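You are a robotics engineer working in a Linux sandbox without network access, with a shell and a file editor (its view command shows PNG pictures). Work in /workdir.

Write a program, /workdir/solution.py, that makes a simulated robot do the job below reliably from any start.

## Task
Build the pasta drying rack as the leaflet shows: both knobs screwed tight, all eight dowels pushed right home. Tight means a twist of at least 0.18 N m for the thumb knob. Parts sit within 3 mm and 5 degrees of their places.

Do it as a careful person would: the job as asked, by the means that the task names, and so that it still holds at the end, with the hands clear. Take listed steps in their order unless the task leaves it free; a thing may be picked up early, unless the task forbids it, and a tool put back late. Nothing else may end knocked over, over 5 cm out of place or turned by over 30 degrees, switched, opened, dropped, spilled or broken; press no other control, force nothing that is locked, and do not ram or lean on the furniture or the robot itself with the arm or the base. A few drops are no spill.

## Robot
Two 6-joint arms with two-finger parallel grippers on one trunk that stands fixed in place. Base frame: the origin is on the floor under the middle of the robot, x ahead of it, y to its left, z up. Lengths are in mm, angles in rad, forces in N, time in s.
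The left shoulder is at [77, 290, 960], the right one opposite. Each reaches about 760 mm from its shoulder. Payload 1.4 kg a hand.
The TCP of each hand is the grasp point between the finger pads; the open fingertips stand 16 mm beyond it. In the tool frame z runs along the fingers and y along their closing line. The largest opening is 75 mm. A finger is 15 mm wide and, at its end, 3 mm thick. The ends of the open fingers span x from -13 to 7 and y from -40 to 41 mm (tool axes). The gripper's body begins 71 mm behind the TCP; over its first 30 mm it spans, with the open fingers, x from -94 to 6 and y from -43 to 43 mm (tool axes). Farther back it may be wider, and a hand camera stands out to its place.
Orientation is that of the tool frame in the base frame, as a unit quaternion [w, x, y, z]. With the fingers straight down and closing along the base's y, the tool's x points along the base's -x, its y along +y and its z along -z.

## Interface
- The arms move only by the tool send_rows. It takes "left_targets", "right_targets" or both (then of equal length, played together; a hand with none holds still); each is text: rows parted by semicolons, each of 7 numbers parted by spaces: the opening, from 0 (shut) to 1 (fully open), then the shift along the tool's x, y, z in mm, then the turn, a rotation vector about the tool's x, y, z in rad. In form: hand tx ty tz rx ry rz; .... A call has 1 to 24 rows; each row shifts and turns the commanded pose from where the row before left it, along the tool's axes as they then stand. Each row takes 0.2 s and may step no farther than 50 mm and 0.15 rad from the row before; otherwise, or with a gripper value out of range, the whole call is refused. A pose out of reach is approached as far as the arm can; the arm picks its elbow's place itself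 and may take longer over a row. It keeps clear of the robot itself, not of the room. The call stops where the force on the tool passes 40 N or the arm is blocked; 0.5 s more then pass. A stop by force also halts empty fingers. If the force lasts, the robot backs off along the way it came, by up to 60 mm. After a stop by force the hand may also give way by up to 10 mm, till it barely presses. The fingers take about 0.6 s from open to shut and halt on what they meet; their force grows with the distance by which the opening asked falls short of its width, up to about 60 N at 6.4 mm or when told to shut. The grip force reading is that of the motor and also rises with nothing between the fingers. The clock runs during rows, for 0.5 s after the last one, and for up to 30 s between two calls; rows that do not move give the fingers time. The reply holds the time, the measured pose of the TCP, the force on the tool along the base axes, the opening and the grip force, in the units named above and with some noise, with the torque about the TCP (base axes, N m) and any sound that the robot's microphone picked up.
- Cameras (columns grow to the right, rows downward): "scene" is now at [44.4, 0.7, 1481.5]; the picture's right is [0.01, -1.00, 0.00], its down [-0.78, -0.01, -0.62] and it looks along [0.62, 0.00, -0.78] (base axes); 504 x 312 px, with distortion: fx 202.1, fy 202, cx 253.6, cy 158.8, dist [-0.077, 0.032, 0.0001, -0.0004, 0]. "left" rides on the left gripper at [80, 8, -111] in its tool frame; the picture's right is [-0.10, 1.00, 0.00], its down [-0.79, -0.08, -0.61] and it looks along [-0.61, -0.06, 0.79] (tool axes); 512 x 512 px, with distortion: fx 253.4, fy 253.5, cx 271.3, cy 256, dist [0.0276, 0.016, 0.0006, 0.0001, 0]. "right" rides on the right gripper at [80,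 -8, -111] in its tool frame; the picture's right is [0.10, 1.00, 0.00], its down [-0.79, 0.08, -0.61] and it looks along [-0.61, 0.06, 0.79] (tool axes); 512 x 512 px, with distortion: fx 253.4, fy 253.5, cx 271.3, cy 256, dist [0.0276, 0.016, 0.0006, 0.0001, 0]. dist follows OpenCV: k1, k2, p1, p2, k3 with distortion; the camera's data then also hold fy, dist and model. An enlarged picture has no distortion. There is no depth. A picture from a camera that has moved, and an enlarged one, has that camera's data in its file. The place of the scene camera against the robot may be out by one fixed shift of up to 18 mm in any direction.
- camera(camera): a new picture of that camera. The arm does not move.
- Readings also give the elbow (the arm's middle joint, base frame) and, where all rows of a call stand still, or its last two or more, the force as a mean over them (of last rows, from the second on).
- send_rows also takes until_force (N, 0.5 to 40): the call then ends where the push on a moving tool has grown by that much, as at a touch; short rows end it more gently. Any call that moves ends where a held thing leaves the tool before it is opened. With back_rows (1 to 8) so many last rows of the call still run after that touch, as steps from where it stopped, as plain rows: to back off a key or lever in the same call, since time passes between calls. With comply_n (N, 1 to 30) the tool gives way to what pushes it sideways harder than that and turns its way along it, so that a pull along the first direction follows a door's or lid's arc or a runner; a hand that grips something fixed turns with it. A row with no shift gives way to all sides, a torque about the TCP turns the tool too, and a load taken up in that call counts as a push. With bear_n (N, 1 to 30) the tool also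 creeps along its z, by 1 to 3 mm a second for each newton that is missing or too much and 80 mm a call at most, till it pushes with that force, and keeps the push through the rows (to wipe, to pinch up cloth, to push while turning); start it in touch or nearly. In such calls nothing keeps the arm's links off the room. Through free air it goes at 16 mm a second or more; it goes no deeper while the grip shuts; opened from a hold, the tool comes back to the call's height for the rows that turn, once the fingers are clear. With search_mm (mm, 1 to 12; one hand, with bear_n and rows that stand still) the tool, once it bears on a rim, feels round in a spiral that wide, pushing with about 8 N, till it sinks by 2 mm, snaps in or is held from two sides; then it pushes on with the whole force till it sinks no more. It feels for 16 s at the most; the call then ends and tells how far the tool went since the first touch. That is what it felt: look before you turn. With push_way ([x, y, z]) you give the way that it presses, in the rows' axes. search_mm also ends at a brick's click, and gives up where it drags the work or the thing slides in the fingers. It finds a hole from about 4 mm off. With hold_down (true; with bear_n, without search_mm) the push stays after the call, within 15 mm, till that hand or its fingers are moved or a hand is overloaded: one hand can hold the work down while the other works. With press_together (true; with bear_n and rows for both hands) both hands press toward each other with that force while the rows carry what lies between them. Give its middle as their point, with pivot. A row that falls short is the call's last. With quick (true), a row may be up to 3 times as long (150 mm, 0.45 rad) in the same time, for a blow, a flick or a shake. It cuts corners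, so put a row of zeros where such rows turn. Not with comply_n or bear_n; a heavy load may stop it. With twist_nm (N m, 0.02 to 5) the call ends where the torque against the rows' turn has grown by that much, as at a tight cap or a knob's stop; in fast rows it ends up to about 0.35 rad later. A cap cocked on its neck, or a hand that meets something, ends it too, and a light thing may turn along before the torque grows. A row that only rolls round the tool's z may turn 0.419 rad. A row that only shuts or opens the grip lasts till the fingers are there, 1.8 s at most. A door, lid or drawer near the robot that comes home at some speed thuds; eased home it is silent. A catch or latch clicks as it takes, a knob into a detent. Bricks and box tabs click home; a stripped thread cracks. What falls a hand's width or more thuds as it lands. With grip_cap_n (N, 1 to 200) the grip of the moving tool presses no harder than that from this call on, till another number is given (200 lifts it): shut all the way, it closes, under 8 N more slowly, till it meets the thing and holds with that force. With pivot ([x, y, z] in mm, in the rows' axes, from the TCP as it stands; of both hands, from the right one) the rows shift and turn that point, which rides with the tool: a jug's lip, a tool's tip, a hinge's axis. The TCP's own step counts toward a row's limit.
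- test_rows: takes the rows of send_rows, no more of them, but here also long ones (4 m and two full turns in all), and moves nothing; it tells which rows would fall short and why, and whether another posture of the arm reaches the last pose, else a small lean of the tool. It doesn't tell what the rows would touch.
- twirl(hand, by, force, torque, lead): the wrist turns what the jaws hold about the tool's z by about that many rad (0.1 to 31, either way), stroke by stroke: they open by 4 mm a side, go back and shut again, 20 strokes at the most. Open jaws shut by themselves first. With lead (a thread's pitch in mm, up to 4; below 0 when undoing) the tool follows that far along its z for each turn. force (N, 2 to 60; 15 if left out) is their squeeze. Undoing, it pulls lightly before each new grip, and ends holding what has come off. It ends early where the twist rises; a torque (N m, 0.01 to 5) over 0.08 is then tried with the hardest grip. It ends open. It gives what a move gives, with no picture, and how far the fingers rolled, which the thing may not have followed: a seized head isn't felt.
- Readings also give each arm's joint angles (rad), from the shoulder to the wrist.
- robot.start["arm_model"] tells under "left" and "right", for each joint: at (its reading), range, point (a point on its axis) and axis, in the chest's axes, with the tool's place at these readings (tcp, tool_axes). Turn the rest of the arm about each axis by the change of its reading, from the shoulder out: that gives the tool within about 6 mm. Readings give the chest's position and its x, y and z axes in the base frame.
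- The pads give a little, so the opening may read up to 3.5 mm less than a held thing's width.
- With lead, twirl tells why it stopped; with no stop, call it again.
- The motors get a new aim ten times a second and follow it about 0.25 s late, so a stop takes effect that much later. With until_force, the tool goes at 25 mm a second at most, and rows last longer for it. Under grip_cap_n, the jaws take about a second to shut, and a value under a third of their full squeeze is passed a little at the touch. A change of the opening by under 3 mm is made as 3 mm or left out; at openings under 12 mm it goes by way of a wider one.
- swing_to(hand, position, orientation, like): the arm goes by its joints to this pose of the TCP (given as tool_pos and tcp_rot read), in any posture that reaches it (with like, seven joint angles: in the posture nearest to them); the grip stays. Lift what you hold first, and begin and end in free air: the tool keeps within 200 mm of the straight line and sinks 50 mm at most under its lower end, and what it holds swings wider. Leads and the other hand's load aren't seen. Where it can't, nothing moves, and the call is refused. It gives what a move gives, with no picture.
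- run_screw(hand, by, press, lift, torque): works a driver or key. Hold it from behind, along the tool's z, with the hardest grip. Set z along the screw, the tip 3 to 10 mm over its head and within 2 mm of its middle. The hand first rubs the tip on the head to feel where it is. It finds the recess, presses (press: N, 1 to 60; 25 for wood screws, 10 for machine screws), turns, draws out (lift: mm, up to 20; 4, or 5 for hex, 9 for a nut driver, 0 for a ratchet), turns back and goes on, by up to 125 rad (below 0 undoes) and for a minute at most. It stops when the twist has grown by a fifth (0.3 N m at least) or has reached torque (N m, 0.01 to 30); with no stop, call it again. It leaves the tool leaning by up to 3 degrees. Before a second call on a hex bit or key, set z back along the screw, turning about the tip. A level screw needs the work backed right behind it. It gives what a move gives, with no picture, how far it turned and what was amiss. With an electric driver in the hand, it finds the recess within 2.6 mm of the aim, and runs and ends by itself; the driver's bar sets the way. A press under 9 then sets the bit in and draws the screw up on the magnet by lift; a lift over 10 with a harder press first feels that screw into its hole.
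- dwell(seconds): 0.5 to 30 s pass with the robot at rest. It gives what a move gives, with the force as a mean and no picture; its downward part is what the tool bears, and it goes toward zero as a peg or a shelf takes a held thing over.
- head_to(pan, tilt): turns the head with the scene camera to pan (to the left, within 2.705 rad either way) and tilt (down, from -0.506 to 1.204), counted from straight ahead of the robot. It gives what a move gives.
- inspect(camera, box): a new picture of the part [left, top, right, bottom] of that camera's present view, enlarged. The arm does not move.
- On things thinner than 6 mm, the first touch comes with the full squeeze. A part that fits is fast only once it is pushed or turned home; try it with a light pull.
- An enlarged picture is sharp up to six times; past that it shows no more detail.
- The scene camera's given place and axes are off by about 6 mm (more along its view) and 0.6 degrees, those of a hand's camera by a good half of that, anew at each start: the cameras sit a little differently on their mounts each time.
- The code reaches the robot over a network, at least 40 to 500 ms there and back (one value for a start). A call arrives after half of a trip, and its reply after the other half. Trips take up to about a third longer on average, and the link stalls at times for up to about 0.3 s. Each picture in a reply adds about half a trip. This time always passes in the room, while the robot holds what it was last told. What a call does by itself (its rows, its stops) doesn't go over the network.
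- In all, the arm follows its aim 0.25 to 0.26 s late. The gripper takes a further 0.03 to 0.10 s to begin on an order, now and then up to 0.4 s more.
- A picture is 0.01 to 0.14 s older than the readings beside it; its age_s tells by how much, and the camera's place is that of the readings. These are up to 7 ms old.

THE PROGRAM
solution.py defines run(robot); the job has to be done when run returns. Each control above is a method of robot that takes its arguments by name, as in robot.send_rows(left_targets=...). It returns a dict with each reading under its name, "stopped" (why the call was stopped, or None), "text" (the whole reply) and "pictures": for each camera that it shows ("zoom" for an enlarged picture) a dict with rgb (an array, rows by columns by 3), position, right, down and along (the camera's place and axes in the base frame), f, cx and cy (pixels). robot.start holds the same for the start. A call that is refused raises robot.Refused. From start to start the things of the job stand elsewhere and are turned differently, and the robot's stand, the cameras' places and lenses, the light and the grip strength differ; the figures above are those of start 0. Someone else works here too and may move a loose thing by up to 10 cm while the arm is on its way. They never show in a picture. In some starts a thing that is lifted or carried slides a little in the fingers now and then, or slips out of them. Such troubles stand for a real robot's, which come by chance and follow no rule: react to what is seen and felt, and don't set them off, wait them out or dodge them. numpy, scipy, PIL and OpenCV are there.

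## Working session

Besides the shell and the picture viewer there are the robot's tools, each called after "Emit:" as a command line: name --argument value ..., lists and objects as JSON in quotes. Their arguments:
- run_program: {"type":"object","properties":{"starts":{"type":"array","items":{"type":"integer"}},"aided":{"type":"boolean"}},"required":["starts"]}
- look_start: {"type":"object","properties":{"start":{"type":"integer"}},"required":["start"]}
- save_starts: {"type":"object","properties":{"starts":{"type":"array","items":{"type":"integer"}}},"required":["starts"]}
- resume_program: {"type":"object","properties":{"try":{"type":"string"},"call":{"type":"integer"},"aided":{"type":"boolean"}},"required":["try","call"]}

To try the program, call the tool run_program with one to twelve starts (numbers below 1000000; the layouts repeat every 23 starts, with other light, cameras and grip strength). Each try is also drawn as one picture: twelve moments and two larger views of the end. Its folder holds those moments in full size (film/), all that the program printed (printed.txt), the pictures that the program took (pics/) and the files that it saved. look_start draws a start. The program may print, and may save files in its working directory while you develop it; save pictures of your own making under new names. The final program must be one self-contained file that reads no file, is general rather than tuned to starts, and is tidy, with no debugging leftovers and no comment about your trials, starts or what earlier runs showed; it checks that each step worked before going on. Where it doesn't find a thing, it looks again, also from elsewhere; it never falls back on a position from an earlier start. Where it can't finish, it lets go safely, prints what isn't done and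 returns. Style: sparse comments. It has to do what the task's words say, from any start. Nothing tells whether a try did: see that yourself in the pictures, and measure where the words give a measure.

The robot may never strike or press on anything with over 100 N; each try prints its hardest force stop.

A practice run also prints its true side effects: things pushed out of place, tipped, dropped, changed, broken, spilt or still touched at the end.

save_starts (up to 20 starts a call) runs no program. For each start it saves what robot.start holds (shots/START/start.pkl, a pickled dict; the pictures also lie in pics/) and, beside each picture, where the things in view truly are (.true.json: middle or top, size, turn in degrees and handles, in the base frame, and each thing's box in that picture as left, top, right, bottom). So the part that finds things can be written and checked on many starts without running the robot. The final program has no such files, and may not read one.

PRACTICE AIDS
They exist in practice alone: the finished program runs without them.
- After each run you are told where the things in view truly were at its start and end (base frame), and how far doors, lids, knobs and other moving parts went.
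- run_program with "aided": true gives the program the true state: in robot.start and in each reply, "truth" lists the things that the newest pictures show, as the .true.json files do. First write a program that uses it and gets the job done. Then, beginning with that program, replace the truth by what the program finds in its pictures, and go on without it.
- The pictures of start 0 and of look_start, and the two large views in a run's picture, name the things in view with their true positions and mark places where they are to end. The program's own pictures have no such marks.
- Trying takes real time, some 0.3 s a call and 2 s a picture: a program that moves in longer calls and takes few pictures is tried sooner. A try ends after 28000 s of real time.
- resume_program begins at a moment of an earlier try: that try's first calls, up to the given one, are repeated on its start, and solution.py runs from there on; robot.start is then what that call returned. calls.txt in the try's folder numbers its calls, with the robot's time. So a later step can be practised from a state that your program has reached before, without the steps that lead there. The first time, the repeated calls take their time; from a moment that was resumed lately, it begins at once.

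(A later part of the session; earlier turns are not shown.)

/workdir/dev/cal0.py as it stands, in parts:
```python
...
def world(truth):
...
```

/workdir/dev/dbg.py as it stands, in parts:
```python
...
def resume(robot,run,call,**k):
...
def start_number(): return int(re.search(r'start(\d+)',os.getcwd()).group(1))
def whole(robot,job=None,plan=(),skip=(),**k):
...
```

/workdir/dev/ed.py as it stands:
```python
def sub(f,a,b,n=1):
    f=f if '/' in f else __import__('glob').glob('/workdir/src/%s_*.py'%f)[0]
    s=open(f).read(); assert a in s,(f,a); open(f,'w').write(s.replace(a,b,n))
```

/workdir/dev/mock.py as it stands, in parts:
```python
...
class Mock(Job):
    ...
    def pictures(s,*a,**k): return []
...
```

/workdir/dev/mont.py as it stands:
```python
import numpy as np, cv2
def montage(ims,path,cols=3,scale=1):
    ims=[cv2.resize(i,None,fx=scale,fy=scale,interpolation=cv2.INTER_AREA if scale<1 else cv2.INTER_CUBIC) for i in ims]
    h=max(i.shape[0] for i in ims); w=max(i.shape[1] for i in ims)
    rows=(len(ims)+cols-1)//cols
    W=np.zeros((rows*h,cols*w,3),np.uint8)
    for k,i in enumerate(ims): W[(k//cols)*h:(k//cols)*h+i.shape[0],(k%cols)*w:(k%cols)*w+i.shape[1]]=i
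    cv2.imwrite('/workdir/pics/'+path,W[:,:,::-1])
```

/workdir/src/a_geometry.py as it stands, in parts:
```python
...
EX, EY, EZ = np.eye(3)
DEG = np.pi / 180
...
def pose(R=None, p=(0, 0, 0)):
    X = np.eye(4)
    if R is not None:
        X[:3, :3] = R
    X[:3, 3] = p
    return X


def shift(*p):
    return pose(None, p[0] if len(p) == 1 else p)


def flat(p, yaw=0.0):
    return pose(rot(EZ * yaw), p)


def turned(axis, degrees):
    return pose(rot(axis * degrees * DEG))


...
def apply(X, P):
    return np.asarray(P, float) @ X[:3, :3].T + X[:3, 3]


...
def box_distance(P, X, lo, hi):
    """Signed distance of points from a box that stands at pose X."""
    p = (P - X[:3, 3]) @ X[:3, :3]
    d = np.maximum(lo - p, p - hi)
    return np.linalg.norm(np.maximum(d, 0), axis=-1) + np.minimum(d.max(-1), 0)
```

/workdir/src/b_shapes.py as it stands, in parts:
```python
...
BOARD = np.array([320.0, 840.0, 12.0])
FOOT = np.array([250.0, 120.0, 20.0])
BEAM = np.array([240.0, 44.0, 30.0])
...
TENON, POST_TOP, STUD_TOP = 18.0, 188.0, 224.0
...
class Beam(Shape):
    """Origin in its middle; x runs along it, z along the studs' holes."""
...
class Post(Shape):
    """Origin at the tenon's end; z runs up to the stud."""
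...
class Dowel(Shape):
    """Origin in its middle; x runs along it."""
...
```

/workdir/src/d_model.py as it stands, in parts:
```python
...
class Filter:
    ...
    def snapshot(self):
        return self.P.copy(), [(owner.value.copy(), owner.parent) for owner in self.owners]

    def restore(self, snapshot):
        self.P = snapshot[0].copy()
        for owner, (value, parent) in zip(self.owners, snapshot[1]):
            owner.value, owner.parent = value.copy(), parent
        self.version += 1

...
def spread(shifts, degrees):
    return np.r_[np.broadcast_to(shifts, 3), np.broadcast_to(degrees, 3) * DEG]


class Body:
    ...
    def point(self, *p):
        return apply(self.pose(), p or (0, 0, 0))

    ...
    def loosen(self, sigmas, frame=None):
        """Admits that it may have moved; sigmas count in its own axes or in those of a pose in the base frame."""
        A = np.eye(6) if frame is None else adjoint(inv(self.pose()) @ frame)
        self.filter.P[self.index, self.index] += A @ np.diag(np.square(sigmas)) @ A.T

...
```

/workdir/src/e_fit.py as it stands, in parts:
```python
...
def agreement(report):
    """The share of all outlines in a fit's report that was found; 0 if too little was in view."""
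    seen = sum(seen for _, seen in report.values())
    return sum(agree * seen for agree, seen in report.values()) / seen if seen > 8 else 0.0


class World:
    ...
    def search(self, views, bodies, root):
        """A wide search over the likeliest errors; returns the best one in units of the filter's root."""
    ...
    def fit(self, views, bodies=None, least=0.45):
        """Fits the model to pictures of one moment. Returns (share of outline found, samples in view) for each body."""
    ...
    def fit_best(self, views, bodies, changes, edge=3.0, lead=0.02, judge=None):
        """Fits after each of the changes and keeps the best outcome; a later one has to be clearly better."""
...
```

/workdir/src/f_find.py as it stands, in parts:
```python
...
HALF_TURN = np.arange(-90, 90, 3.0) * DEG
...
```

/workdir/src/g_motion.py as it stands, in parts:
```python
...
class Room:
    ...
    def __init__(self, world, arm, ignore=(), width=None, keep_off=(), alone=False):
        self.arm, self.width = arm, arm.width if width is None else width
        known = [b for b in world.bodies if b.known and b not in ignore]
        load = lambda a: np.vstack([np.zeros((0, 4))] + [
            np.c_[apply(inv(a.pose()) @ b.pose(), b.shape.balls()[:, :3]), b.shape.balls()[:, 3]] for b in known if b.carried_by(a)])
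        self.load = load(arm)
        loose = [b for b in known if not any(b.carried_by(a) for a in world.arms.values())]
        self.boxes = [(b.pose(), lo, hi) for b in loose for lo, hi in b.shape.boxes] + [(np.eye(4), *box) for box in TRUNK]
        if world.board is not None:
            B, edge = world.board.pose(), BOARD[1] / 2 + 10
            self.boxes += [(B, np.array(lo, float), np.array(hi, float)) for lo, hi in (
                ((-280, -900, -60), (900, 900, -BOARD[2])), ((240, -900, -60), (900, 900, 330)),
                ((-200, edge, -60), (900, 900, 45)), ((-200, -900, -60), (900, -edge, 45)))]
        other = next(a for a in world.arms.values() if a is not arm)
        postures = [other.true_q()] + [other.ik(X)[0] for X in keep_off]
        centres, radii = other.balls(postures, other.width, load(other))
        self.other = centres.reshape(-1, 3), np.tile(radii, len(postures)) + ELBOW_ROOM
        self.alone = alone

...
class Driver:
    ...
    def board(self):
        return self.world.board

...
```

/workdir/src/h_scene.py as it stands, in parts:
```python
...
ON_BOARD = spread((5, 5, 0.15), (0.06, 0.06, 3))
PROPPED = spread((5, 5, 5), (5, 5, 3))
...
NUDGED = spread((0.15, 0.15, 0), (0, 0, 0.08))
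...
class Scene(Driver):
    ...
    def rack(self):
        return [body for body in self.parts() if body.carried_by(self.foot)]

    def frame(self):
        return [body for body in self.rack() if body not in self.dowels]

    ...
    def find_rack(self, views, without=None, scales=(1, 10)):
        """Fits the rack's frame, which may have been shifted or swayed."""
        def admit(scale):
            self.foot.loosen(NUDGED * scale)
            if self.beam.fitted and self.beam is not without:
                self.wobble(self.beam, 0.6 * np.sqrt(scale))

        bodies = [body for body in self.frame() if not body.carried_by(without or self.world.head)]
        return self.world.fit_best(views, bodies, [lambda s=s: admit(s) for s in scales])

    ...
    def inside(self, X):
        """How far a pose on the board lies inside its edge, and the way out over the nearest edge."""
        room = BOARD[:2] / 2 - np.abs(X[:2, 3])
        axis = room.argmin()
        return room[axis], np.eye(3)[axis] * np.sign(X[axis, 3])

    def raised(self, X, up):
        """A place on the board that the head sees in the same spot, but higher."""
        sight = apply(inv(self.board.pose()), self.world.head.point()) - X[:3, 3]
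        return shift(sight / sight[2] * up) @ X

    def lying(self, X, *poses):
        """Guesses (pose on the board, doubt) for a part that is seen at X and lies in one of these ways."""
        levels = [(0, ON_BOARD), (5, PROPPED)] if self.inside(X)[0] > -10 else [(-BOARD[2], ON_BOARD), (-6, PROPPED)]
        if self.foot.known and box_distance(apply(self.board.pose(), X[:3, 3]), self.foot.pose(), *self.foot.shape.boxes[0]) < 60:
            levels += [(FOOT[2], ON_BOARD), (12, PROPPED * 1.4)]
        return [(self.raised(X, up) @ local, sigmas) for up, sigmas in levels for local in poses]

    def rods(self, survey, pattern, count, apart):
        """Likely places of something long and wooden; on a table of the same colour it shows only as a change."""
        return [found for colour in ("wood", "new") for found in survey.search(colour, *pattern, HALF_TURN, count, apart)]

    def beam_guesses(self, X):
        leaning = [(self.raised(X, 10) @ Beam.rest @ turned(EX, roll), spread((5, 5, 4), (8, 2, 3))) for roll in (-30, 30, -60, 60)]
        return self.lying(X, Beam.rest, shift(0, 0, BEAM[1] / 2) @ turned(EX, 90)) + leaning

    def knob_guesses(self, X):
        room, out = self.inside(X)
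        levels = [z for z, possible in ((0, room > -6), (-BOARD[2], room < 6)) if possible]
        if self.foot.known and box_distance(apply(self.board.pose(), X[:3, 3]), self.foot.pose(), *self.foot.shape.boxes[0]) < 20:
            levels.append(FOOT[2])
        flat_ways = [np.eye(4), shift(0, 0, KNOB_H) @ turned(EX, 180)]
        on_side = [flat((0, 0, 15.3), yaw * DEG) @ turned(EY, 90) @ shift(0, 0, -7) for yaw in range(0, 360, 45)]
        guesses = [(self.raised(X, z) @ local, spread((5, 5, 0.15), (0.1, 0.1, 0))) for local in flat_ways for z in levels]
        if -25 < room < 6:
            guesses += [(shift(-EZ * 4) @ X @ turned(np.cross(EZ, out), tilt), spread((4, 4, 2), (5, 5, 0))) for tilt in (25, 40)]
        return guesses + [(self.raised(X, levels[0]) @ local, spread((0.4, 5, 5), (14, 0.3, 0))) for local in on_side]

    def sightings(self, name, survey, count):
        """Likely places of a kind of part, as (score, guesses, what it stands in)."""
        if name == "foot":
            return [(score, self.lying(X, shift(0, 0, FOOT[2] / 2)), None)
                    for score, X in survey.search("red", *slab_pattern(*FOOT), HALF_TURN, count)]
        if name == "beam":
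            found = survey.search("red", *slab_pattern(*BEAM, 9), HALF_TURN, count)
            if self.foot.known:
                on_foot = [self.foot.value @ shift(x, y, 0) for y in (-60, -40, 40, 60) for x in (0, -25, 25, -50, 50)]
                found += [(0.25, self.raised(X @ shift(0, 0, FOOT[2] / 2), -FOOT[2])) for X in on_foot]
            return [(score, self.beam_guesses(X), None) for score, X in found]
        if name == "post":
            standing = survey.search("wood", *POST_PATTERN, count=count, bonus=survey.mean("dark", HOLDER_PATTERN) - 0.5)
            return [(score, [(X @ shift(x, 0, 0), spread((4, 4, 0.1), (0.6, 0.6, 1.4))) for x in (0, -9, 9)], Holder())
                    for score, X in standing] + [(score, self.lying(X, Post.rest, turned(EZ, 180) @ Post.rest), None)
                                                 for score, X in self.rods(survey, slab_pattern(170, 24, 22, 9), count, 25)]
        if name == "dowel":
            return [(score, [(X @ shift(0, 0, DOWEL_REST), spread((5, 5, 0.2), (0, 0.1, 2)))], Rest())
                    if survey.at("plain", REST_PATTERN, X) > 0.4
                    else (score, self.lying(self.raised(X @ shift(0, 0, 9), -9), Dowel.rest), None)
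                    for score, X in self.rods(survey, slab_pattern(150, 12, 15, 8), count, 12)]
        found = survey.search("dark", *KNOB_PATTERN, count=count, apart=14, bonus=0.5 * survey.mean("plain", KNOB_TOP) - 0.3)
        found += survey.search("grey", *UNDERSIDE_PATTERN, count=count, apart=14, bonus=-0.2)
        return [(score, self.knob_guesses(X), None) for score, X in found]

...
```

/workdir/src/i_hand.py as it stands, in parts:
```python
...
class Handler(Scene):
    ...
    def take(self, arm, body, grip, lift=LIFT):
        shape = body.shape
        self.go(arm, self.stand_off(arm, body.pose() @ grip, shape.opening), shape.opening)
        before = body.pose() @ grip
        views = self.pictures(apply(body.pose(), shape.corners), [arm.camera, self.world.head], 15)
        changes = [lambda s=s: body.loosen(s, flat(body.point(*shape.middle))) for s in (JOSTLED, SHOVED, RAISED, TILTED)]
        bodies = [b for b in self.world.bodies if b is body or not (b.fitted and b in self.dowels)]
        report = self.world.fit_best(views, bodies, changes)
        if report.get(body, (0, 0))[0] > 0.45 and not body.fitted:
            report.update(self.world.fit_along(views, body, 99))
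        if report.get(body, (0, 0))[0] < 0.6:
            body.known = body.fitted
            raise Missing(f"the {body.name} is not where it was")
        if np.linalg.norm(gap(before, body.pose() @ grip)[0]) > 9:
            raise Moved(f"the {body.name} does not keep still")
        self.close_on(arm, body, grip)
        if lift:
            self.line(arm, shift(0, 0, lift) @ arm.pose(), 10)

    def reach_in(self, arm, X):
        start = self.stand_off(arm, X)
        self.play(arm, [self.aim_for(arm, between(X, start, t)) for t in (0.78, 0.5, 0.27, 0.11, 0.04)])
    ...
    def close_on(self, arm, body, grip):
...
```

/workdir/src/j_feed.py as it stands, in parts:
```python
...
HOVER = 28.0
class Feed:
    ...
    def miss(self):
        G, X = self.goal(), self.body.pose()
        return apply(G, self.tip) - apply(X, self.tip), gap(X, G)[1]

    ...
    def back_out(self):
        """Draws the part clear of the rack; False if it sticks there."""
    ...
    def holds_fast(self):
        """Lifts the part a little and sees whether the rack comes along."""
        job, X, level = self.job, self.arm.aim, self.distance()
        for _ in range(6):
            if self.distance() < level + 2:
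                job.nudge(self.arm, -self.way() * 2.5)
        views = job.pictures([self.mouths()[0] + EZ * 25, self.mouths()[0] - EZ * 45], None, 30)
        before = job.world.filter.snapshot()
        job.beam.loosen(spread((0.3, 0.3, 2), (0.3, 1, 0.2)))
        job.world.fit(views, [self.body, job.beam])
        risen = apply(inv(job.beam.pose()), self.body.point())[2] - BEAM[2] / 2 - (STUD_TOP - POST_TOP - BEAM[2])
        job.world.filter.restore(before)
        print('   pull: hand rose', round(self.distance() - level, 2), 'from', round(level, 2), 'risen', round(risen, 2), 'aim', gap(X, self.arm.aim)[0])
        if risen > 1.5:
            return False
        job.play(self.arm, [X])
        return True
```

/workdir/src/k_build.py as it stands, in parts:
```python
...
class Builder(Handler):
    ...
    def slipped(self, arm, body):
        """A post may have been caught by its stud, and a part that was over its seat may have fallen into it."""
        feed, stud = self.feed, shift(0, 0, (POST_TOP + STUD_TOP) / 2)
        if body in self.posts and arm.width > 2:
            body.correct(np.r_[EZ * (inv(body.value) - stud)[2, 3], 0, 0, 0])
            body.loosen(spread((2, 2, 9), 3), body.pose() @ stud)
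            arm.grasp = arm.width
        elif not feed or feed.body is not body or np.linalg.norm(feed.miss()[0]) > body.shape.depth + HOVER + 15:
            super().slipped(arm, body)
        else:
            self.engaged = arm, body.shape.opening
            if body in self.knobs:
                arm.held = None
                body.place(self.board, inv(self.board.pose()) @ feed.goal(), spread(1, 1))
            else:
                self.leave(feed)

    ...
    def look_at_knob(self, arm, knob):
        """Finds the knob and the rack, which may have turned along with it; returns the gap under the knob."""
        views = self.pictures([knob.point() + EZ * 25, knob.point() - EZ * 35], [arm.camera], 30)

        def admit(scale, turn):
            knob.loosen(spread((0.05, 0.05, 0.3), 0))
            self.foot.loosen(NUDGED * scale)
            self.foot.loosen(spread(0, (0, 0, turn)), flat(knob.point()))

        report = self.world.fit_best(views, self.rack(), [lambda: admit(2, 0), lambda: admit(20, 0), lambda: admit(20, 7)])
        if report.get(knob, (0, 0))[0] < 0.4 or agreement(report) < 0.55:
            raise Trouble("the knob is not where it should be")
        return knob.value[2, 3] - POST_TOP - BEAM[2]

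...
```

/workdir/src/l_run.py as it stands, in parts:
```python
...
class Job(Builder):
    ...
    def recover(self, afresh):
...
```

```bash
cd /workdir; awk '/DROP dowel/{on=1} on' runs/064_start466/log.txt | grep -v "stand off" | cut -c1-200 | head -120
```

```text
DROP dowel 0.79 at [325.22 186.79 962.3 ] call 742
  [743] HEARD ['heard: thud']
DROP  width 0.0 [([289.0, 153.0, 753.0], 36.0, 82)] foot [404.  55. 763.]
   at mind_grips:161 < play:151 < play2:127 < travel:238 < go:239 call 745
TROUBLE Trouble('the dowel slipped from the grip')
STEP recover [False] call 745 t 964 real 1073
  fit468 [756] s3 t=971 (0.2s) s=1.7 fo:0.94/150 be:0.94/108 po:0.98/36 po:0.89/12 kn:0.96/42
  fit469 [756] s3 t=971 (0.2s) s=1.6 fo:0.92/150 be:0.94/108 po:0.98/36 po:0.89/12 kn:0.96/42
  fit470 [757] s5 t=971 (0.1s) s=0.1 do:1.00/62
  fit471 [757] s5 t=971 (0.1s) s=0.1 do:1.00/62
  fit472 [758] s5 t=971 (0.1s) s=0.1 do:1.00/60
  fit473 [758] s5 t=971 (0.1s) s=0.1 do:1.00/60
  fit474 [759] s5 t=971 (0.1s) s=0.0 do:0.94/64
  fit475 [759] s5 t=971 (0.1s) s=0.1 do:0.97/64
  fit476 [760] s5 t=971 (0.1s) s=0.1 do:0.94/65
  fit477 [760] s5 t=971 (0.1s) s=0.4 do:0.97/65
  fit478 [761] s5 t=971 (0.1s) s=0.1 do:0.99/73
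  fit479 [761] s5 t=971 (0.1s) s=0.2 do:0.94/68
  fit480 [762] s5 t=971 (0.1s) s=0.2 do:0.98/66
  fit481 [762] s5 t=971 (0.1s) s=0.5 do:0.98/67
  fit482 [763] s5 t=971 (0.1s) s=0.1 kn:0.94/65
  fit483 [764] s5 t=971 (0.1s) s=0.6 kn:0.93/49
STEP confirm [] call 764 t 971 real 1083
  fit484 [767] l2+s5 t=977 (0.3s) s=1.8 fo:0.73/145 be:0.94/303 po:0.98/68 po:0.89/67 kn:1.00/39 kn:0.94/65
  fit485 [767] l2+s5 t=977 (0.4s) s=2.0 fo:0.83/143 be:0.94/304 po:0.98/68 po:0.90/68 kn:0.93/40 kn:0.94/65
  fit486 [767] l2+s5 t=977 (0.1s) s=0.4 do:0.07/138
  fit487 [767] l2+s5 t=977 (0.2s) s=1.9 do:0.09/122
  fit488 [767] l2+s5 t=977 (0.3s) s=3.4 do:0.17/113
  fit489 [767] l2+s5 t=977 (0.3s) s=2.8 do:0.12/113
  fit490 [767] l2+s5 t=977 (0.3s) s=2.7 do:0.10/111
  fit491 [767] l2+s5 t=977 (0.4s) s=2.4 do:0.13/112
  fit492 [767] l2+s5 t=977 (0.3s) s=2.3 do:0.14/112
   standing out dowel 0.0 0.07 0.02
  fit493 [771] l3+s5 t=983 (0.4s) s=1.9 fo:1.00/48 be:0.95/261 po:0.91/117 kn:0.83/5 kn:0.90/64
  fit494 [771] l3+s5 t=983 (0.4s) s=1.9 fo:1.00/48 be:0.95/261 po:0.91/117 kn:0.66/5 kn:0.90/64
  fit495 [771] l3+s5 t=983 (0.2s) s=1.0 do:0.25/148
  fit496 [771] l3+s5 t=983 (0.2s) s=1.5 do:0.28/149
  fit497 [771] l3+s5 t=983 (0.2s) s=1.9 do:0.28/157
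  fit498 [771] l3+s5 t=983 (0.2s) s=2.2 do:0.27/157
  fit499 [771] l3+s5 t=983 (0.2s) s=2.3 do:0.35/158
  fit500 [771] l3+s5 t=983 (0.1s) s=2.9 do:0.30/146
  fit501 [771] l3+s5 t=983 (0.1s) s=3.3 do:0.40/133
   standing out dowel 14.9 0.3 0.2
   at confirm:122 < step:89 call 771
TROUBLE Trouble('the dowel has left its place')
STEP recover [False] call 771 t 983 real 1094
  fit502 [778] s3 t=983 (0.3s) s=1.7 fo:0.94/150 be:0.95/108 po:0.98/36 po:0.95/12 kn:0.96/42
  fit503 [778] s3 t=983 (0.3s) s=1.5 fo:0.93/150 be:0.95/108 po:0.98/36 po:0.95/12 kn:0.96/42
  fit504 [779] s5 t=983 (0.1s) s=0.1 do:1.00/62
  fit505 [779] s5 t=983 (0.1s) s=0.1 do:1.00/62
  fit506 [780] s5 t=983 (0.1s) s=0.1 do:1.00/60
  fit507 [780] s5 t=983 (0.1s) s=0.2 do:1.00/60
  fit508 [781] s5 t=983 (0.1s) s=0.0 do:0.94/64
  fit509 [781] s5 t=983 (0.1s) s=0.2 do:0.94/64
  fit510 [782] s5 t=983 (0.1s) s=0.0 do:0.94/65
  fit511 [782] s5 t=983 (0.1s) s=0.3 do:0.97/65
  fit512 [783] s5 t=983 (0.1s) s=0.1 do:0.99/73
  fit513 [783] s5 t=983 (0.1s) s=0.2 do:0.94/68
  fit514 [784] s5 t=983 (0.1s) s=0.3 do:0.94/66
  fit515 [784] s5 t=983 (0.1s) s=0.5 do:0.98/67
  fit516 [784] s5 t=983 (0.1s) s=0.1 do:0.93/67
  fit517 [784] s5 t=983 (0.1s) s=0.2 do:0.87/67
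  fit518 [784] s5 t=983 (0.1s) s=0.2 do:0.84/67
  fit519 [784] s5 t=983 (0.1s) s=0.7 do:0.83/66
  fit520 [784] s5 t=983 (0.1s) s=0.4 do:0.82/67
  fit521 [784] s5 t=983 (0.1s) s=0.8 do:0.77/68
  fit522 [784] s5 t=983 (0.0s) s=0.0 do:0.77/66
  fit523 [784] s5 t=983 (0.0s) s=0.7 do:0.72/69
  fit524 [784] s5 t=983 (0.1s) s=0.1 do:0.69/69
  fit525 [784] s5 t=983 (0.1s) s=0.3 do:0.65/69
  fit526 [784] s5 t=983 (0.1s) s=0.2 do:0.63/69
  fit527 [784] s5 t=983 (0.1s) s=0.2 do:0.58/69
  fit528 [784] s5 t=983 (0.1s) s=0.3 do:0.57/70
  fit529 [784] s5 t=983 (0.1s) s=0.5 do:0.54/69
  fit530 [784] s5 t=983 (0.1s) s=0.2 do:0.51/69
  fit531 [784] s5 t=983 (0.1s) s=0.1 do:0.47/69
  fit532 [784] s5 t=983 (0.1s) s=0.1 do:0.45/70
  fit533 [784] s5 t=983 (0.1s) s=0.3 do:0.43/65
  fit534 [784] s5 t=983 (0.1s) s=0.4 do:0.44/70
  fit535 [784] s5 t=983 (0.1s) s=0.2 do:0.42/63
  fit536 [784] s5 t=983 (0.1s) s=0.6 do:0.40/59
  fit537 [784] s5 t=983 (0.1s) s=0.1 do:0.35/59
  fit538 [784] s5 t=983 (0.1s) s=0.1 do:0.37/58
ALONG dowel 99 support 0.44 -> 0.44 moved [ 0.  0. -0.] 2.6s
  fit539 [785] s5 t=983 (0.1s) s=0.1 kn:0.94/65
  fit540 [786] s5 t=983 (0.1s) s=0.4 kn:0.91/49
  fit541 [787] s4 t=983 (0.1s) s=0.9 do:0.78/54
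  fit542 [787] s4 t=983 (0.1s) s=0.8 do:0.79/59
  fit543 [787] s4 t=983 (0.1s) s=1.2 do:0.79/69
  fit544 [787] s4 t=983 (0.1s) s=0.9 do:0.78/69
   sighting dowel 0.69 4 False 0.79 69 [263.88 150.29 779.42] [ 0. -0.  1.]
STEP set_dowel [21.0, 1] call 787 t 983 real 1109
   plan left dowel [450.05 387.18 767.45] [ 1.65 -0.    7.01] [ 0.26  0.   -0.97] 8
  fit545 [790] l2+s5 t=996 (0.6s) s=0.8 bo:1.00/41 do:1.00/136 do:1.00/97
  fit546 [790] l2+s5 t=996 (0.8s) s=0.8 bo:1.00/41 do:1.00/136 do:1.00/97
  fit547 [790] l2+s5 t=996 (0.8s) s=1.0 bo:0.99/41 do:0.99/132 do:1.00/97
  fit548 [790] l2+s5 t=996 (0.9s) s=0.8 bo:1.00/41 do:1.00/136 do:1.00/97
  fit549 [798] s5+l1 t=1010 (0.2s) s=1.6 fo:0.84/111 be:0.91/81 po:0.99/69 po:0.96/51 kn:1.00/5 kn:0.89/25
  fit550 [798] s5+l1 t=1010 (0.2s) s=1.9 fo:0.95/112 be:0.93/83 po:0.97/69 po:0.95/50 kn:0.85/6 kn:0.92/25
  fit551 [798] s5+l1 t=1010 (0.3s) s=1.6 fo:0.95/112 be:0.93/82 po:0.97/69 po:0.95/50 kn:0.71/6 kn:0.92/25
  fit552 [798] s5+l1 t=1010 (0.2s) s=1.5 do:0.99/78
  fit553 [798] s5+l1 t=1010 (0.2s) s=0.5 do:1.00/78
  fit554 [798] s5+l1 t=1010 (0.1s) s=0.3 do:1.00/78
   look dist 50.9 aside [ 0.7 -0.  -0.4] doubt 0.44 in hand [ 2.6 -0.1  6.6] [  -1.7 -164.5  -14.4]
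  fit555 [801] s5+l1+l4 t=1010 (0.6s) s=1.1 fo:0.96/133 be:0.89/99 po:0.97/69 po:0.92/91 kn:0.90/26
  fit556 [801] s5+l1+l4 t=1010 (0.9s) s=1.2 fo:0.97/133 be:0.94/98 po:0.96/70 po:0.92/91 kn:0.90/26
  fit557 [801] s5+l1+l4 t=1010 (1.0s) s=1.1 fo:0.96/133 be:0.93/98 po:0.96/70 po:0.92/91 kn:0.89/26
  fit558 [801] s5+l1+l4 t=1010 (0.5s) s=0.7 do:0.99/110
  fit559 [801] s5+l1+l4 t=1010 (0.6s) s=0.4 do:0.99/110
   look dist 50.9 aside [ 0.8 -0.  -0.6] doubt 0.26 in hand [ 2.5 -0.1  6.4] [  -1.6 -164.5  -14.5]
  [802] F0 out 40.0 dist 41.9 aside [ 2.  -0.   0.7] ang [ 0.2 -0.4  0.2] trim [0. 0. 0.] [0. 0. 0.] F [-2.   1.1 -0.9] w 10.9
  [803] F0 out 38.0 dist 39.4 aside [ 0.8 -0.  -0.3] ang [ 0.1 -0.2 -0.2] trim [ 0.7 -0.   0.2] [ 0.1 -0.1  0.1] F [-1.8  1.4 -0.2] w 10.9
  [804] F0 out 36.0 dist 36.9 aside [ 0.1 -0.  -1.2] ang [ 0.3 -0.  -0.2] trim [ 1.  -0.   0.1] [ 0.1 -0.2  0. ] F [-3.4  2.2 -0.3] w 10.8
  [805] F0 out 34.0 dist 35.6 aside [-0.1 -0.  -0.3] ang [ 0.   0.1 -0.1] trim [ 1.  -0.  -0.3] [ 0.2 -0.2 -0. ] F [ 3.1 -1.2  1.6] w 10.8
  [806] F0 out 32.0 dist 33.7 aside [ 0.3 -0.   0.3] ang [-0.2  0.  -0. ] trim [ 1.  -0.  -0.4] [ 0.2 -0.2 -0.1] F [-1.8  1.3 -0.2] w 10.8
  [807] F0 out 30.0 dist 31.2 aside [-0.1  0.  -0.2] ang [-0.3  0.  -0. ] trim [ 1.1 -0.  -0.3] [ 0.1 -0.2 -0.1] F [-6.   4.1 -3.4] w 10.8
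  [808] F0 out 28.0 dist 29.5 aside [-0.5  0.   0.1] ang [-0.2  0.1 -0. ] trim [ 1.1 -0.  -0.3] [ 0.  -0.2 -0.1] F [-2.4  1.7 -2. ] w 10.8
  [809] F0 out 26.0 dist 27.0 aside [-0.4  0.   0.1] ang [-0.2  0.1 -0. ] trim [ 0.9 -0.  -0.3] [-0.  -0.1 -0.1] F [-2.1  1.9 -1.8] w 10.8
  fit560 [812] s5+l1+l4 t=1020 (1.0s) s=1.2 fo:0.95/127 be:0.94/218 po:0.99/72 po:0.95/82 kn:0.92/40
  fit561 [812] s5+l1+l4 t=1020 (1.6s) s=1.2 fo:0.95/127 be:0.94/218 po:0.97/72 po:0.94/82 kn:0.92/40
```

```bash
cd /workdir; awk '/DROP dowel/{on=1} on' runs/064_start468/log.txt | grep -v "stand off" | grep -v "do:1.00/[0-9]*$" | cut -c1-200 | grep -n "DROP\|sighting\|TROUBLE\|STEP\| at " | head -60; cat dev/show.py
```

```text
1:DROP dowel 0.15 at [ 435.36 -394.38  855.04] call 1114
2:DROP  width 0.0 [([430.0, -399.0, 753.0], 92.0, 95)] foot [415.  57. 763.]
3:   at mind_grips:161 < play:151 < play2:127 < travel:238 < go:239 call 1117
4:TROUBLE Trouble('the dowel slipped from the grip')
5:STEP recover [False] call 1117 t 1350 real 1587
11:STEP confirm [] call 1131 t 1357 real 1595
32:   at confirm:122 < step:89 call 1137
33:TROUBLE Trouble('the dowel has left its place')
34:STEP recover [False] call 1137 t 1369 real 1605
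41:   sighting dowel 0.72 2 False 0.95 62 [ 433.86 -393.87  746.59] [0. 0. 1.]
42:STEP set_dowel [-21.0, -1] call 1148 t 1369 real 1615
119:STEP confirm [] call 1222 t 1448 real 1702
128:STEP set_dowel [-63.0, -1] call 1224 t 1448 real 1708
129:   at fetch:164 < bring:55 < set_dowel:387 < step:89 call 1224
130:TROUBLE Trouble('no dowel lies where a hand can take it')
131:STEP recover [False] call 1224 t 1448 real 1727
137:   sighting dowel 0.72 2 False 1.0 64 [ 435.06 -397.91  746.59] [0. 0. 1.]
138:STEP set_dowel [-63.0, -1] call 1236 t 1461 real 1746
139:   at fetch:164 < bring:55 < set_dowel:387 < step:89 call 1236
140:TROUBLE Trouble('no dowel lies where a hand can take it')
141:STEP recover [False] call 1236 t 1461 real 1772
147:   sighting dowel 0.71 2 False 1.0 64 [ 435.05 -397.89  746.6 ] [0. 0. 1.]
148:STEP set_dowel [-63.0, -1] call 1246 t 1461 real 1786
149:   at fetch:164 < bring:55 < set_dowel:387 < step:89 call 1246
150:TROUBLE Trouble('no dowel lies where a hand can take it')
151:STEP recover [True] call 1246 t 1461 real 1811
157:   sighting dowel 0.72 2 False 1.0 64 [ 435.07 -397.87  746.6 ] [0. 0. 1.]
158:STEP set_dowel [-63.0, -1] call 1256 t 1461 real 1827
159:   at fetch:164 < bring:55 < set_dowel:387 < step:89 call 1256
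160:TROUBLE Trouble('no dowel lies where a hand can take it')
161:STEP recover [False] call 1256 t 1461 real 1839
167:   sighting dowel 0.72 2 False 1.0 64 [ 435.06 -397.85  746.6 ] [0. 0. 1.]
168:STEP set_dowel [-63.0, -1] call 1266 t 1461 real 1850
169:   at fetch:164 < bring:55 < set_dowel:387 < step:89 call 1266
170:TROUBLE Trouble('no dowel lies where a hand can take it')
171:STEP recover [False] call 1266 t 1461 real 1867
178:   sighting dowel 0.72 2 False 0.96 62 [ 433.24 -391.97  746.6 ] [ 0. -0.  1.]
179:STEP set_dowel [-63.0, -1] call 1276 t 1461 real 1882
180:   at fetch:164 < bring:55 < set_dowel:387 < step:89 call 1276
181:TROUBLE Trouble('no dowel lies where a hand can take it')
182:STEP recover [False] call 1276 t 1461 real 1906
188:   sighting dowel 0.72 2 False 1.0 64 [ 435.04 -397.88  746.61] [0. 0. 1.]
189:STEP set_dowel [-63.0, -1] call 1286 t 1461 real 1923
190:   at fetch:164 < bring:55 < set_dowel:387 < step:89 call 1286
191:TROUBLE Trouble('no dowel lies where a hand can take it')
import sys,glob,cv2
from mont import montage
run=sorted(glob.glob("/workdir/runs/%s*"%sys.argv[1]))[0]
fs=[]
for a in sys.argv[2:]:
    if a.startswith('p'): fs+=sorted(glob.glob(run+'/pics/%03d_*.png'%int(a[1:])))
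    elif '_' in a: n,i=a.split('_'); fs+=glob.glob(run+'/ov/%03d_%s.jpg'%(int(n),i))
    else: fs+=sorted(glob.glob(run+'/ov/%03d_*.jpg'%int(a)))
print([f.split('/')[-1] for f in fs])
montage([cv2.imread(f)[:,:,::-1] for f in fs],'m.png',3 if len(fs)!=4 else 2)
```

```bash
cd /workdir/dev; python3 show.py 064_start466 541 542 543 544; ls /workdir/runs/064_start466/ov | wc -l; awk '/DROP dowel/{on=1} on' ../runs/064_start466/log.txt | grep -n "sighting\|TROUBLE\|STEP\| at \|fetch\|plan" | head -40
```

```text
['541_0.jpg', '542_0.jpg', '543_0.jpg', '544_0.jpg']
1922
1:DROP dowel 0.79 at [325.22 186.79 962.3 ] call 742
4:   at mind_grips:161 < play:151 < play2:127 < travel:238 < go:239 call 745
5:TROUBLE Trouble('the dowel slipped from the grip')
6:STEP recover [False] call 745 t 964 real 1073
24:STEP confirm [] call 764 t 971 real 1083
46:   at confirm:122 < step:89 call 771
47:TROUBLE Trouble('the dowel has left its place')
48:STEP recover [False] call 771 t 983 real 1094
93:   sighting dowel 0.69 4 False 0.79 69 [263.88 150.29 779.42] [ 0. -0.  1.]
94:STEP set_dowel [21.0, 1] call 787 t 983 real 1109
95:   plan left dowel [450.05 387.18 767.45] [ 1.65 -0.    7.01] [ 0.26  0.   -0.97] 8
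184:STEP confirm [] call 859 t 1061 real 1208
196:STEP set_dowel [-21.0, 1] call 861 t 1061 real 1215
197:   plan left dowel [263.86 150.35 779.44] [ 4.58 -0.    6.46] [ 0.09  0.   -1.  ] 9
227:   plan left dowel [275.81 145.46 779.45] [ 1.65 -0.    7.01] [ 0.26  0.   -0.97] 9
259:   at close_on:279 < take:264 < bring:47 < set_dowel:387 < step:89 call 874
260:TROUBLE Missing('the dowel is not in the fingers')
261:STEP recover [False] call 874 t 1088 real 1253
326:STEP set_dowel [-21.0, 1] call 891 t 1091 real 1273
327:   plan left dowel [277.98 144.2  780.13] [ 1.65 -0.    7.01] [ 0.26  0.   -0.97] 9
359:   at close_on:279 < take:264 < bring:47 < set_dowel:387 < step:89 call 902
360:TROUBLE Missing('the dowel is not in the fingers')
361:STEP recover [False] call 902 t 1114 real 1293
426:STEP set_dowel [-21.0, 1] call 919 t 1118 real 1316
427:   plan left dowel [277.99 144.19 780.12] [ 1.65 -0.    7.01] [ 0.26  0.   -0.97] 9
459:   at close_on:279 < take:264 < bring:47 < set_dowel:387 < step:89 call 928
460:TROUBLE Missing('the dowel is not in the fingers')
461:STEP recover [True] call 928 t 1139 real 1336
502:STEP set_dowel [-21.0, 1] call 945 t 1143 real 1357
503:   plan left dowel [277.99 144.19 780.12] [ 1.65 -0.    7.01] [ 0.26  0.   -0.97] 9
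535:   at close_on:279 < take:264 < bring:47 < set_dowel:387 < step:89 call 953
536:TROUBLE Missing('the dowel is not in the fingers')
537:STEP recover [False] call 953 t 1162 real 1378
578:STEP set_dowel [-21.0, 1] call 970 t 1166 real 1396
579:   plan left dowel [278.06 144.06 780.12] [ 1.65 -0.    7.01] [ 0.26  0.   -0.97] 9
611:   at close_on:279 < take:264 < bring:47 < set_dowel:387 < step:89 call 981
612:TROUBLE Missing('the dowel is not in the fingers')
613:STEP recover [False] call 981 t 1187 real 1417
631:STEP set_dowel [-21.0, 1] call 998 t 1191 real 1429
632:   plan left dowel [279.33 143.57 780.12] [ 1.65 -0.    7.01] [ 0.26  0.   -0.97] 9
```

View /workdir/pics/m.png

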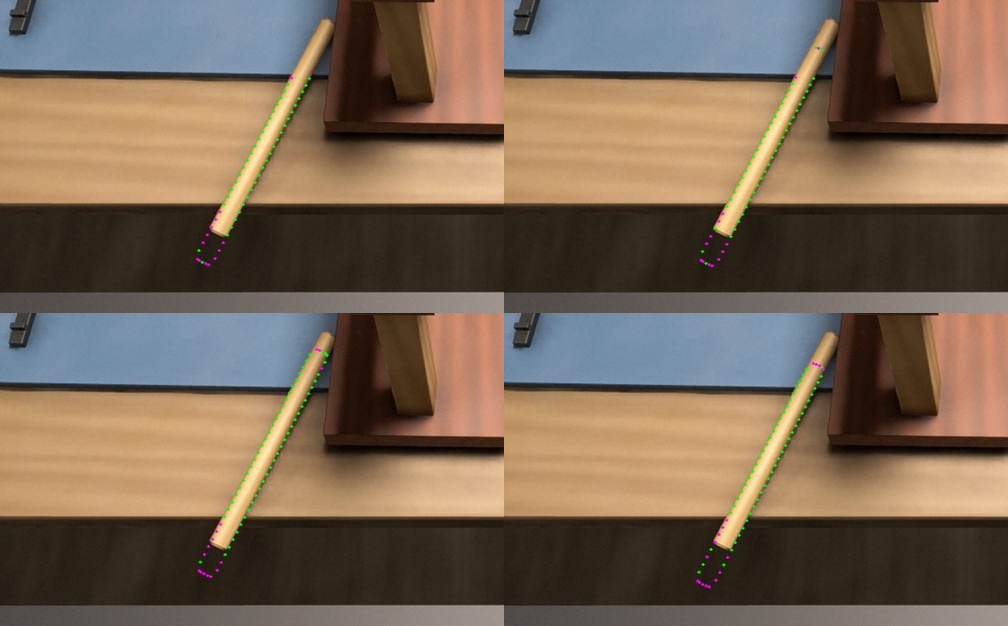

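```bash
cd /workdir; cp -r src bak/src_064; cat > /tmp/e.py <<'EOF'
from ed import sub
# resting poses
sub('h','''    def lying(self, X, *poses):
        """Guesses (pose on the board, doubt) for a part that is seen at X and lies in one of these ways."""
        levels = [(0, ON_BOARD), (5, PROPPED)] if self.inside(X)[0] > -10 else [(-BOARD[2], ON_BOARD), (-6, PROPPED)]
        if self.foot.known and box_distance(apply(self.board.pose(), X[:3, 3]), self.foot.pose(), *self.foot.shape.boxes[0]) < 60:
            levels += [(FOOT[2], ON_BOARD), (12, PROPPED * 1.4)]
        return [(self.raised(X, up) @ local, sigmas) for up, sigmas in levels for local in poses]
''','''    def by_foot(self, X, within):
        return self.foot.known and box_distance(X[:3, 3], self.foot.value, *self.foot.shape.boxes[0]) < within

    def ground(self, X, length):
        """The height and the slope at which something long comes to rest over a place on the board."""
        along, levels = np.linspace(-0.5, 0.5, 21) * length, np.arange(-BOARD[2], 40)
        points = apply(self.board.pose() @ shift(0, 0, -X[2, 3]) @ X, along[:, None, None] * EX + levels[:, None] * EZ)
        solid = [box_distance(points, b.pose(), *box) < 0.5 for b in self.world.bodies if b.known for box in b.shape.boxes]
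        top = np.where(np.any(solid, 0), levels, levels[0]).max(1)
        slopes = (top[11:] - top[:10, None]) / (along[11:] - along[:10, None])
        heights = top[11:] - slopes * along[11:]
        return round(heights.max()), round(slopes.flat[heights.argmax()] / DEG)

    def lying(self, X, length, *poses):
        """Guesses (pose on the board, doubt) for a long part that is seen at X and lies in one of these ways."""
        rest = lambda up: self.ground(self.raised(X, up), length)
        rests = dict.fromkeys(rest(rest(up)[0]) for up in (0, -BOARD[2], FOOT[2]))
        ways = [(up, slope, PROPPED if slope else ON_BOARD) for up, slope in rests] + [(ways_up(rests) + 5, 0, PROPPED)]
        if self.by_foot(X, 60):
            ways.append((14, 0, PROPPED * 1.4))
        return [(self.raised(X, up) @ turned(EY, -slope) @ local, sigmas) for up, slope, sigmas in ways for local in poses]
'''.replace('ways_up(rests)','min(rests)[0]'))
sub('h','''        return [found for colour in ("wood", "new") for found in survey.search(colour, *pattern, HALF_TURN, count, apart)]
''','''        return [found for colour in ("wood", "new") for found in survey.search(colour, *pattern, HALF_TURN, count, apart)]

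    def rod_guesses(self, X, length, *poses):
        return [guess for along in (0, 20, -20) for guess in self.lying(X @ shift(along, 0, 0), length, *poses)]
''')
sub('h','''self.lying(X, Beam.rest,''','''self.lying(X, BEAM[0], Beam.rest,''')
sub('h','''        if self.foot.known and box_distance(apply(self.board.pose(), X[:3, 3]), self.foot.pose(), *self.foot.shape.boxes[0]) < 20:
''','''        if self.by_foot(X, 20):
''')
sub('h','''self.lying(X, shift(0, 0, FOOT[2] / 2))''','''self.lying(X, FOOT[0], shift(0, 0, FOOT[2] / 2))''')
sub('h','''(score, self.lying(X, Post.rest, turned''','''(score, self.rod_guesses(X, 170, Post.rest, turned''')
sub('h','''self.lying(self.raised(X @ shift(0, 0, 9), -9), Dowel.rest)''','''self.rod_guesses(self.raised(X @ shift(0, 0, 9), -9), 150, Dowel.rest)''')
# a part that the fingers missed is searched afresh
sub('i','''        self.close_on(arm, body, grip)
        if lift:''','''        try:
            self.close_on(arm, body, grip)
        except Missing:
            body.known = body.fitted
            raise
        if lift:''')
# room beside the board
sub('g','''            B, edge = world.board.pose(), BOARD[1] / 2 + 10
''','''            strays = [abs(b.value[1, 3]) + 90 for b in loose if b.parent is world.board and abs(b.value[1, 3]) > BOARD[1] / 2 - 30]
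            B, edge = world.board.pose(), max([BOARD[1] / 2 + 10] + strays)
''')
# slips
sub('k','''        feed, stud = self.feed, shift(0, 0, (POST_TOP + STUD_TOP) / 2)
''','''        feed, stud = self.feed, shift(0, 0, (POST_TOP + STUD_TOP) / 2)
        near = body.shape.depth + (HOVER + 15) * (body not in self.dowels)
''')
sub('k','''np.linalg.norm(feed.miss()[0]) > body.shape.depth + HOVER + 15:''','''np.linalg.norm(feed.miss()[0]) > near:''')
# pull test
sub('j','''        job.beam.loosen(spread((0.3, 0.3, 2), (0.3, 1, 0.2)))
        job.world.fit(views, [self.body, job.beam])
''','''
        def admit(scale):
            job.foot.loosen(NUDGED * scale)
            job.beam.loosen(spread((0.3, 0.3, 2), (0.3, 1, 0.2)))

        job.world.fit_best(views, [self.body, job.beam], [lambda s=s: admit(s) for s in (0, 10, 40)])
''')
sub('j','''        if risen > 1.5:
            return False
''','''        if risen > 1.5 and self.back_out():
            return False
''')
sub('k','''        views = self.pictures([knob.point() + EZ * 25, knob.point() - EZ * 35], [arm.camera], 30)

        def admit''','''        views = self.pictures([knob.point() + EZ * 25, knob.point() - EZ * 35], [arm.camera], 30)
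        before, doubts = self.world.filter.snapshot(), [(2, 0), (20, 0), (20, 7)]

        def admit''')
sub('k','''        report = self.world.fit_best(views, self.rack(), [lambda: admit(2, 0), lambda: admit(20, 0), lambda: admit(20, 7)])
''','''        report = self.world.fit_best(views, self.rack(), [lambda d=d: admit(*d) for d in doubts])
        if agreement(report) < 0.78:
            self.world.filter.restore(before)
            views += self.pictures(np.vstack([apply(b.pose(), b.shape.corners) for b in self.frame()]), [self.world.head])
            report = self.world.fit_best(views, self.rack(), [lambda d=d: admit(*d) for d in doubts + [(50, 0), (50, 10)]])
''')
EOF
cd dev; python3 - < /tmp/e.py; grep -n "def box_distance" -A8 ../src/a_geometry.py; grep -n "def apply" -A4 ../src/a_geometry.py; grep -n "def turned" -A4 ../src/a_geometry.py
```

```text
138:def box_distance(P, X, lo, hi):
139-    """Signed distance of points from a box that stands at pose X."""
140-    p = (P - X[:3, 3]) @ X[:3, :3]
141-    d = np.maximum(lo - p, p - hi)
142-    return np.linalg.norm(np.maximum(d, 0), axis=-1) + np.minimum(d.max(-1), 0)
77:def apply(X, P):
78-    return np.asarray(P, float) @ X[:3, :3].T + X[:3, 3]
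79-
80-
81-def adjoint(X):
64:def turned(axis, degrees):
65-    return pose(rot(axis * degrees * DEG))
66-
67-
68-def turn_about(point, w):
```

```bash
cd /workdir; cat > solution.py <<'EOF'
import sys; sys.path.insert(0,'/workdir/dev')
from dbg import *
def run(robot):
    n=start_number()
    def job():
        j=resume(robot,'064_start%d'%n,{466:771,468:1137}[n]); j.recover(False); return j
    whole(robot,job=job)
EOF
ls runs | tail -15
```

```text
061_start482
062_start466
063_start466
064_start462
064_start464
064_start465
064_start466
064_start467
064_start468
064_start472
064_start473
064_start474
064_start475
064_start479
064_start480
```

Emit:
resume_program --try "064_start466" --call 771 --aided true

```text
start 466: the program ran to its end; ended at 1279 s after 230 calls; force stops 0; side effects: none; picture: runs/065_start466/film.png
truly, at the start (base frame, mm): pasta rack foot middle [466.0, 126.0, 762.0], turned 106.0 degrees; pasta rack post middle [580.0, -44.0, 864.0], turned -91.0 degrees; pasta rack post middle [578.0, -124.0, 864.0], turned -91.0 degrees; pasta rack beam middle [469.0, 266.0, 767.0], turned 92.0 degrees; drying dowel middle [372.0, 390.0, 766.0], turned 179.0 degrees; drying dowel middle [412.0, 389.0, 766.0], turned 179.0 degrees; drying dowel middle [452.0, 389.0, 766.0], turned 179.0 degrees; drying dowel middle [492.0, 388.0, 766.0], turned 179.0 degrees; drying dowel middle [362.0, -210.0, 766.0], turned 179.0 degrees; drying dowel middle [402.0, -211.0, 766.0], turned 179.0 degrees; drying dowel middle [442.0, -211.0, 766.0], turned 179.0 degrees; drying dowel middle [482.0, -212.0, 766.0], turned 179.0 degrees; thumb knob middle [524.0, -63.0, 760.0], turned -65.0 degrees; thumb knob middle [341.0, -67.0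, 760.0], turned 37.0 degrees; blue work board middle [482.0, 88.0, 754.0], turned -91.0 degrees
truly, at the end (base frame, mm): pasta rack foot middle [407.0, 57.0, 762.0], turned 89.0 degrees; pasta rack post middle [507.0, 56.0, 866.0], turned -92.0 degrees; pasta rack post middle [307.0, 59.0, 866.0], turned -93.0 degrees; pasta rack beam middle [407.0, 57.0, 957.0], turned 89.0 degrees; drying dowel middle [473.0, 133.0, 954.0], turned 173.0 degrees; drying dowel middle [288.0, 153.0, 753.0], turned 42.0 degrees; drying dowel middle [428.0, 134.0, 954.0], turned 175.0 degrees; drying dowel middle [388.0, 134.0, 955.0], turned 175.0 degrees; drying dowel middle [362.0, -210.0, 766.0], turned 179.0 degrees; drying dowel middle [402.0, -211.0, 766.0], turned 179.0 degrees; drying dowel middle [442.0, -211.0, 766.0], turned 179.0 degrees; drying dowel middle [482.0, -212.0, 766.0], turned 179.0 degrees; thumb knob middle [308.0, 59.0, 980.0], turned 164.0 degrees; thumb knob middle [507.0, 56.0, 980.0], turned -170.0 degrees; yellow t-shirt middle [610.0, -497.0, 772.0], its own corners (two of the hem, then the upper outer ends) [[615.0, -576.0, 741.0], [606.0, -504.0, 741.0], [709.0, -448.0, 741.0], [534.0, -552.0, 741.0]], the middle of its top edge [633.0, -413.0, 745.0], 20% lying open; checked towel middle [625.0, 620.0, 764.0], its own corners [[522.0, 706.0, 745.0], [599.0, 626.0, 741.0], [743.0, 628.0, 741.0], [659.0, 512.0, 742.0]], 16% lying open
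TROUBLE NoWay('no clear way for the right arm')
TROUBLE NoWay('no clear way for the right arm')
TROUBLE NoWay('no clear way for the right arm')
TROUBLE NoWay('no clear way for the right arm')
TROUBLE NoWay('no clear way for the right arm')
TROUBLE NoWay('no clear way for the right arm')
TROUBLE NoWay('no clear way for the right arm')
Traceback (most recent call last):
Traceback (most recent call last):
```

Emit:
resume_program --try "064_start468" --call 1137 --aided true

```text
start 468: the program ran to its end; ended at 1597 s after 230 calls; force stops 0; side effects: none; picture: runs/066_start468/film.png
truly, at the start (base frame, mm): pasta rack foot middle [436.0, 90.0, 762.0], turned 80.0 degrees; pasta rack post middle [592.0, -51.0, 864.0], turned -89.0 degrees; pasta rack post middle [594.0, -131.0, 864.0], turned -89.0 degrees; pasta rack beam middle [505.0, 232.0, 767.0], turned -89.0 degrees; drying dowel middle [366.0, 374.0, 766.0], turned -179.0 degrees; drying dowel middle [406.0, 375.0, 766.0], turned -179.0 degrees; drying dowel middle [446.0, 376.0, 766.0], turned -179.0 degrees; drying dowel middle [486.0, 377.0, 766.0], turned -179.0 degrees; drying dowel middle [381.0, -226.0, 766.0], turned -179.0 degrees; drying dowel middle [421.0, -225.0, 766.0], turned -179.0 degrees; drying dowel middle [461.0, -224.0, 766.0], turned -179.0 degrees; drying dowel middle [501.0, -223.0, 766.0], turned -179.0 degrees; thumb knob middle [483.0, -98.0, 760.0], turned -112.0 degrees; thumb knob middle [347.0, -65.0, 760.0], turned 54.0 degrees; blue work board middle [489.0, 77.0, 754.0], turned -89.0 degrees
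truly, at the end (base frame, mm): pasta rack foot middle [415.0, 57.0, 762.0], turned 87.0 degrees; pasta rack post middle [514.0, 51.0, 866.0], turned -95.0 degrees; pasta rack post middle [315.0, 63.0, 866.0], turned -95.0 degrees; pasta rack beam middle [415.0, 56.0, 957.0], turned -93.0 degrees; drying dowel middle [482.0, 130.0, 955.0], turned 171.0 degrees; drying dowel middle [440.0, 132.0, 955.0], turned 96.0 degrees; drying dowel middle [398.0, 135.0, 954.0], turned 171.0 degrees; drying dowel middle [356.0, 137.0, 955.0], turned 171.0 degrees; drying dowel middle [473.0, -24.0, 955.0], turned 1.0 degrees; drying dowel middle [431.0, -22.0, 955.0], turned 65.0 degrees; drying dowel middle [389.0, -20.0, 955.0], turned 106.0 degrees; drying dowel middle [346.0, -17.0, 955.0], turned 158.0 degrees; thumb knob middle [315.0, 63.0, 980.0], turned 153.0 degrees; thumb knob middle [514.0, 51.0, 980.0], turned -140.0 degrees; yellow t-shirt middle [610.0, -497.0, 772.0], its own corners (two of the hem, then the upper outer ends) [[615.0, -576.0, 741.0], [606.0, -504.0, 741.0], [709.0, -448.0, 741.0], [534.0, -552.0, 741.0]], the middle of its top edge [633.0, -413.0, 745.0], 20% lying open; checked towel middle [625.0, 620.0, 764.0], its own corners [[522.0, 706.0, 745.0], [599.0, 626.0, 741.0], [743.0, 628.0, 741.0], [659.0, 512.0, 742.0]], 16% lying open
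The rack is built; the knobs took 0.39 and 0.38 N m.
FINISHED call 1366 t 1586.7
FINISHED truth lean [ 0. -1.] knobs z [980.0, 980.0] side [ 0.  -0.  -0.1 -0.2 -0.9 -0.9 -1.  -2.1] out [ 0.  0.  1.  1. -0.  0.  0. -0.] z [-2. -2. -3. -2. -2. -2. -2. -2.]
```

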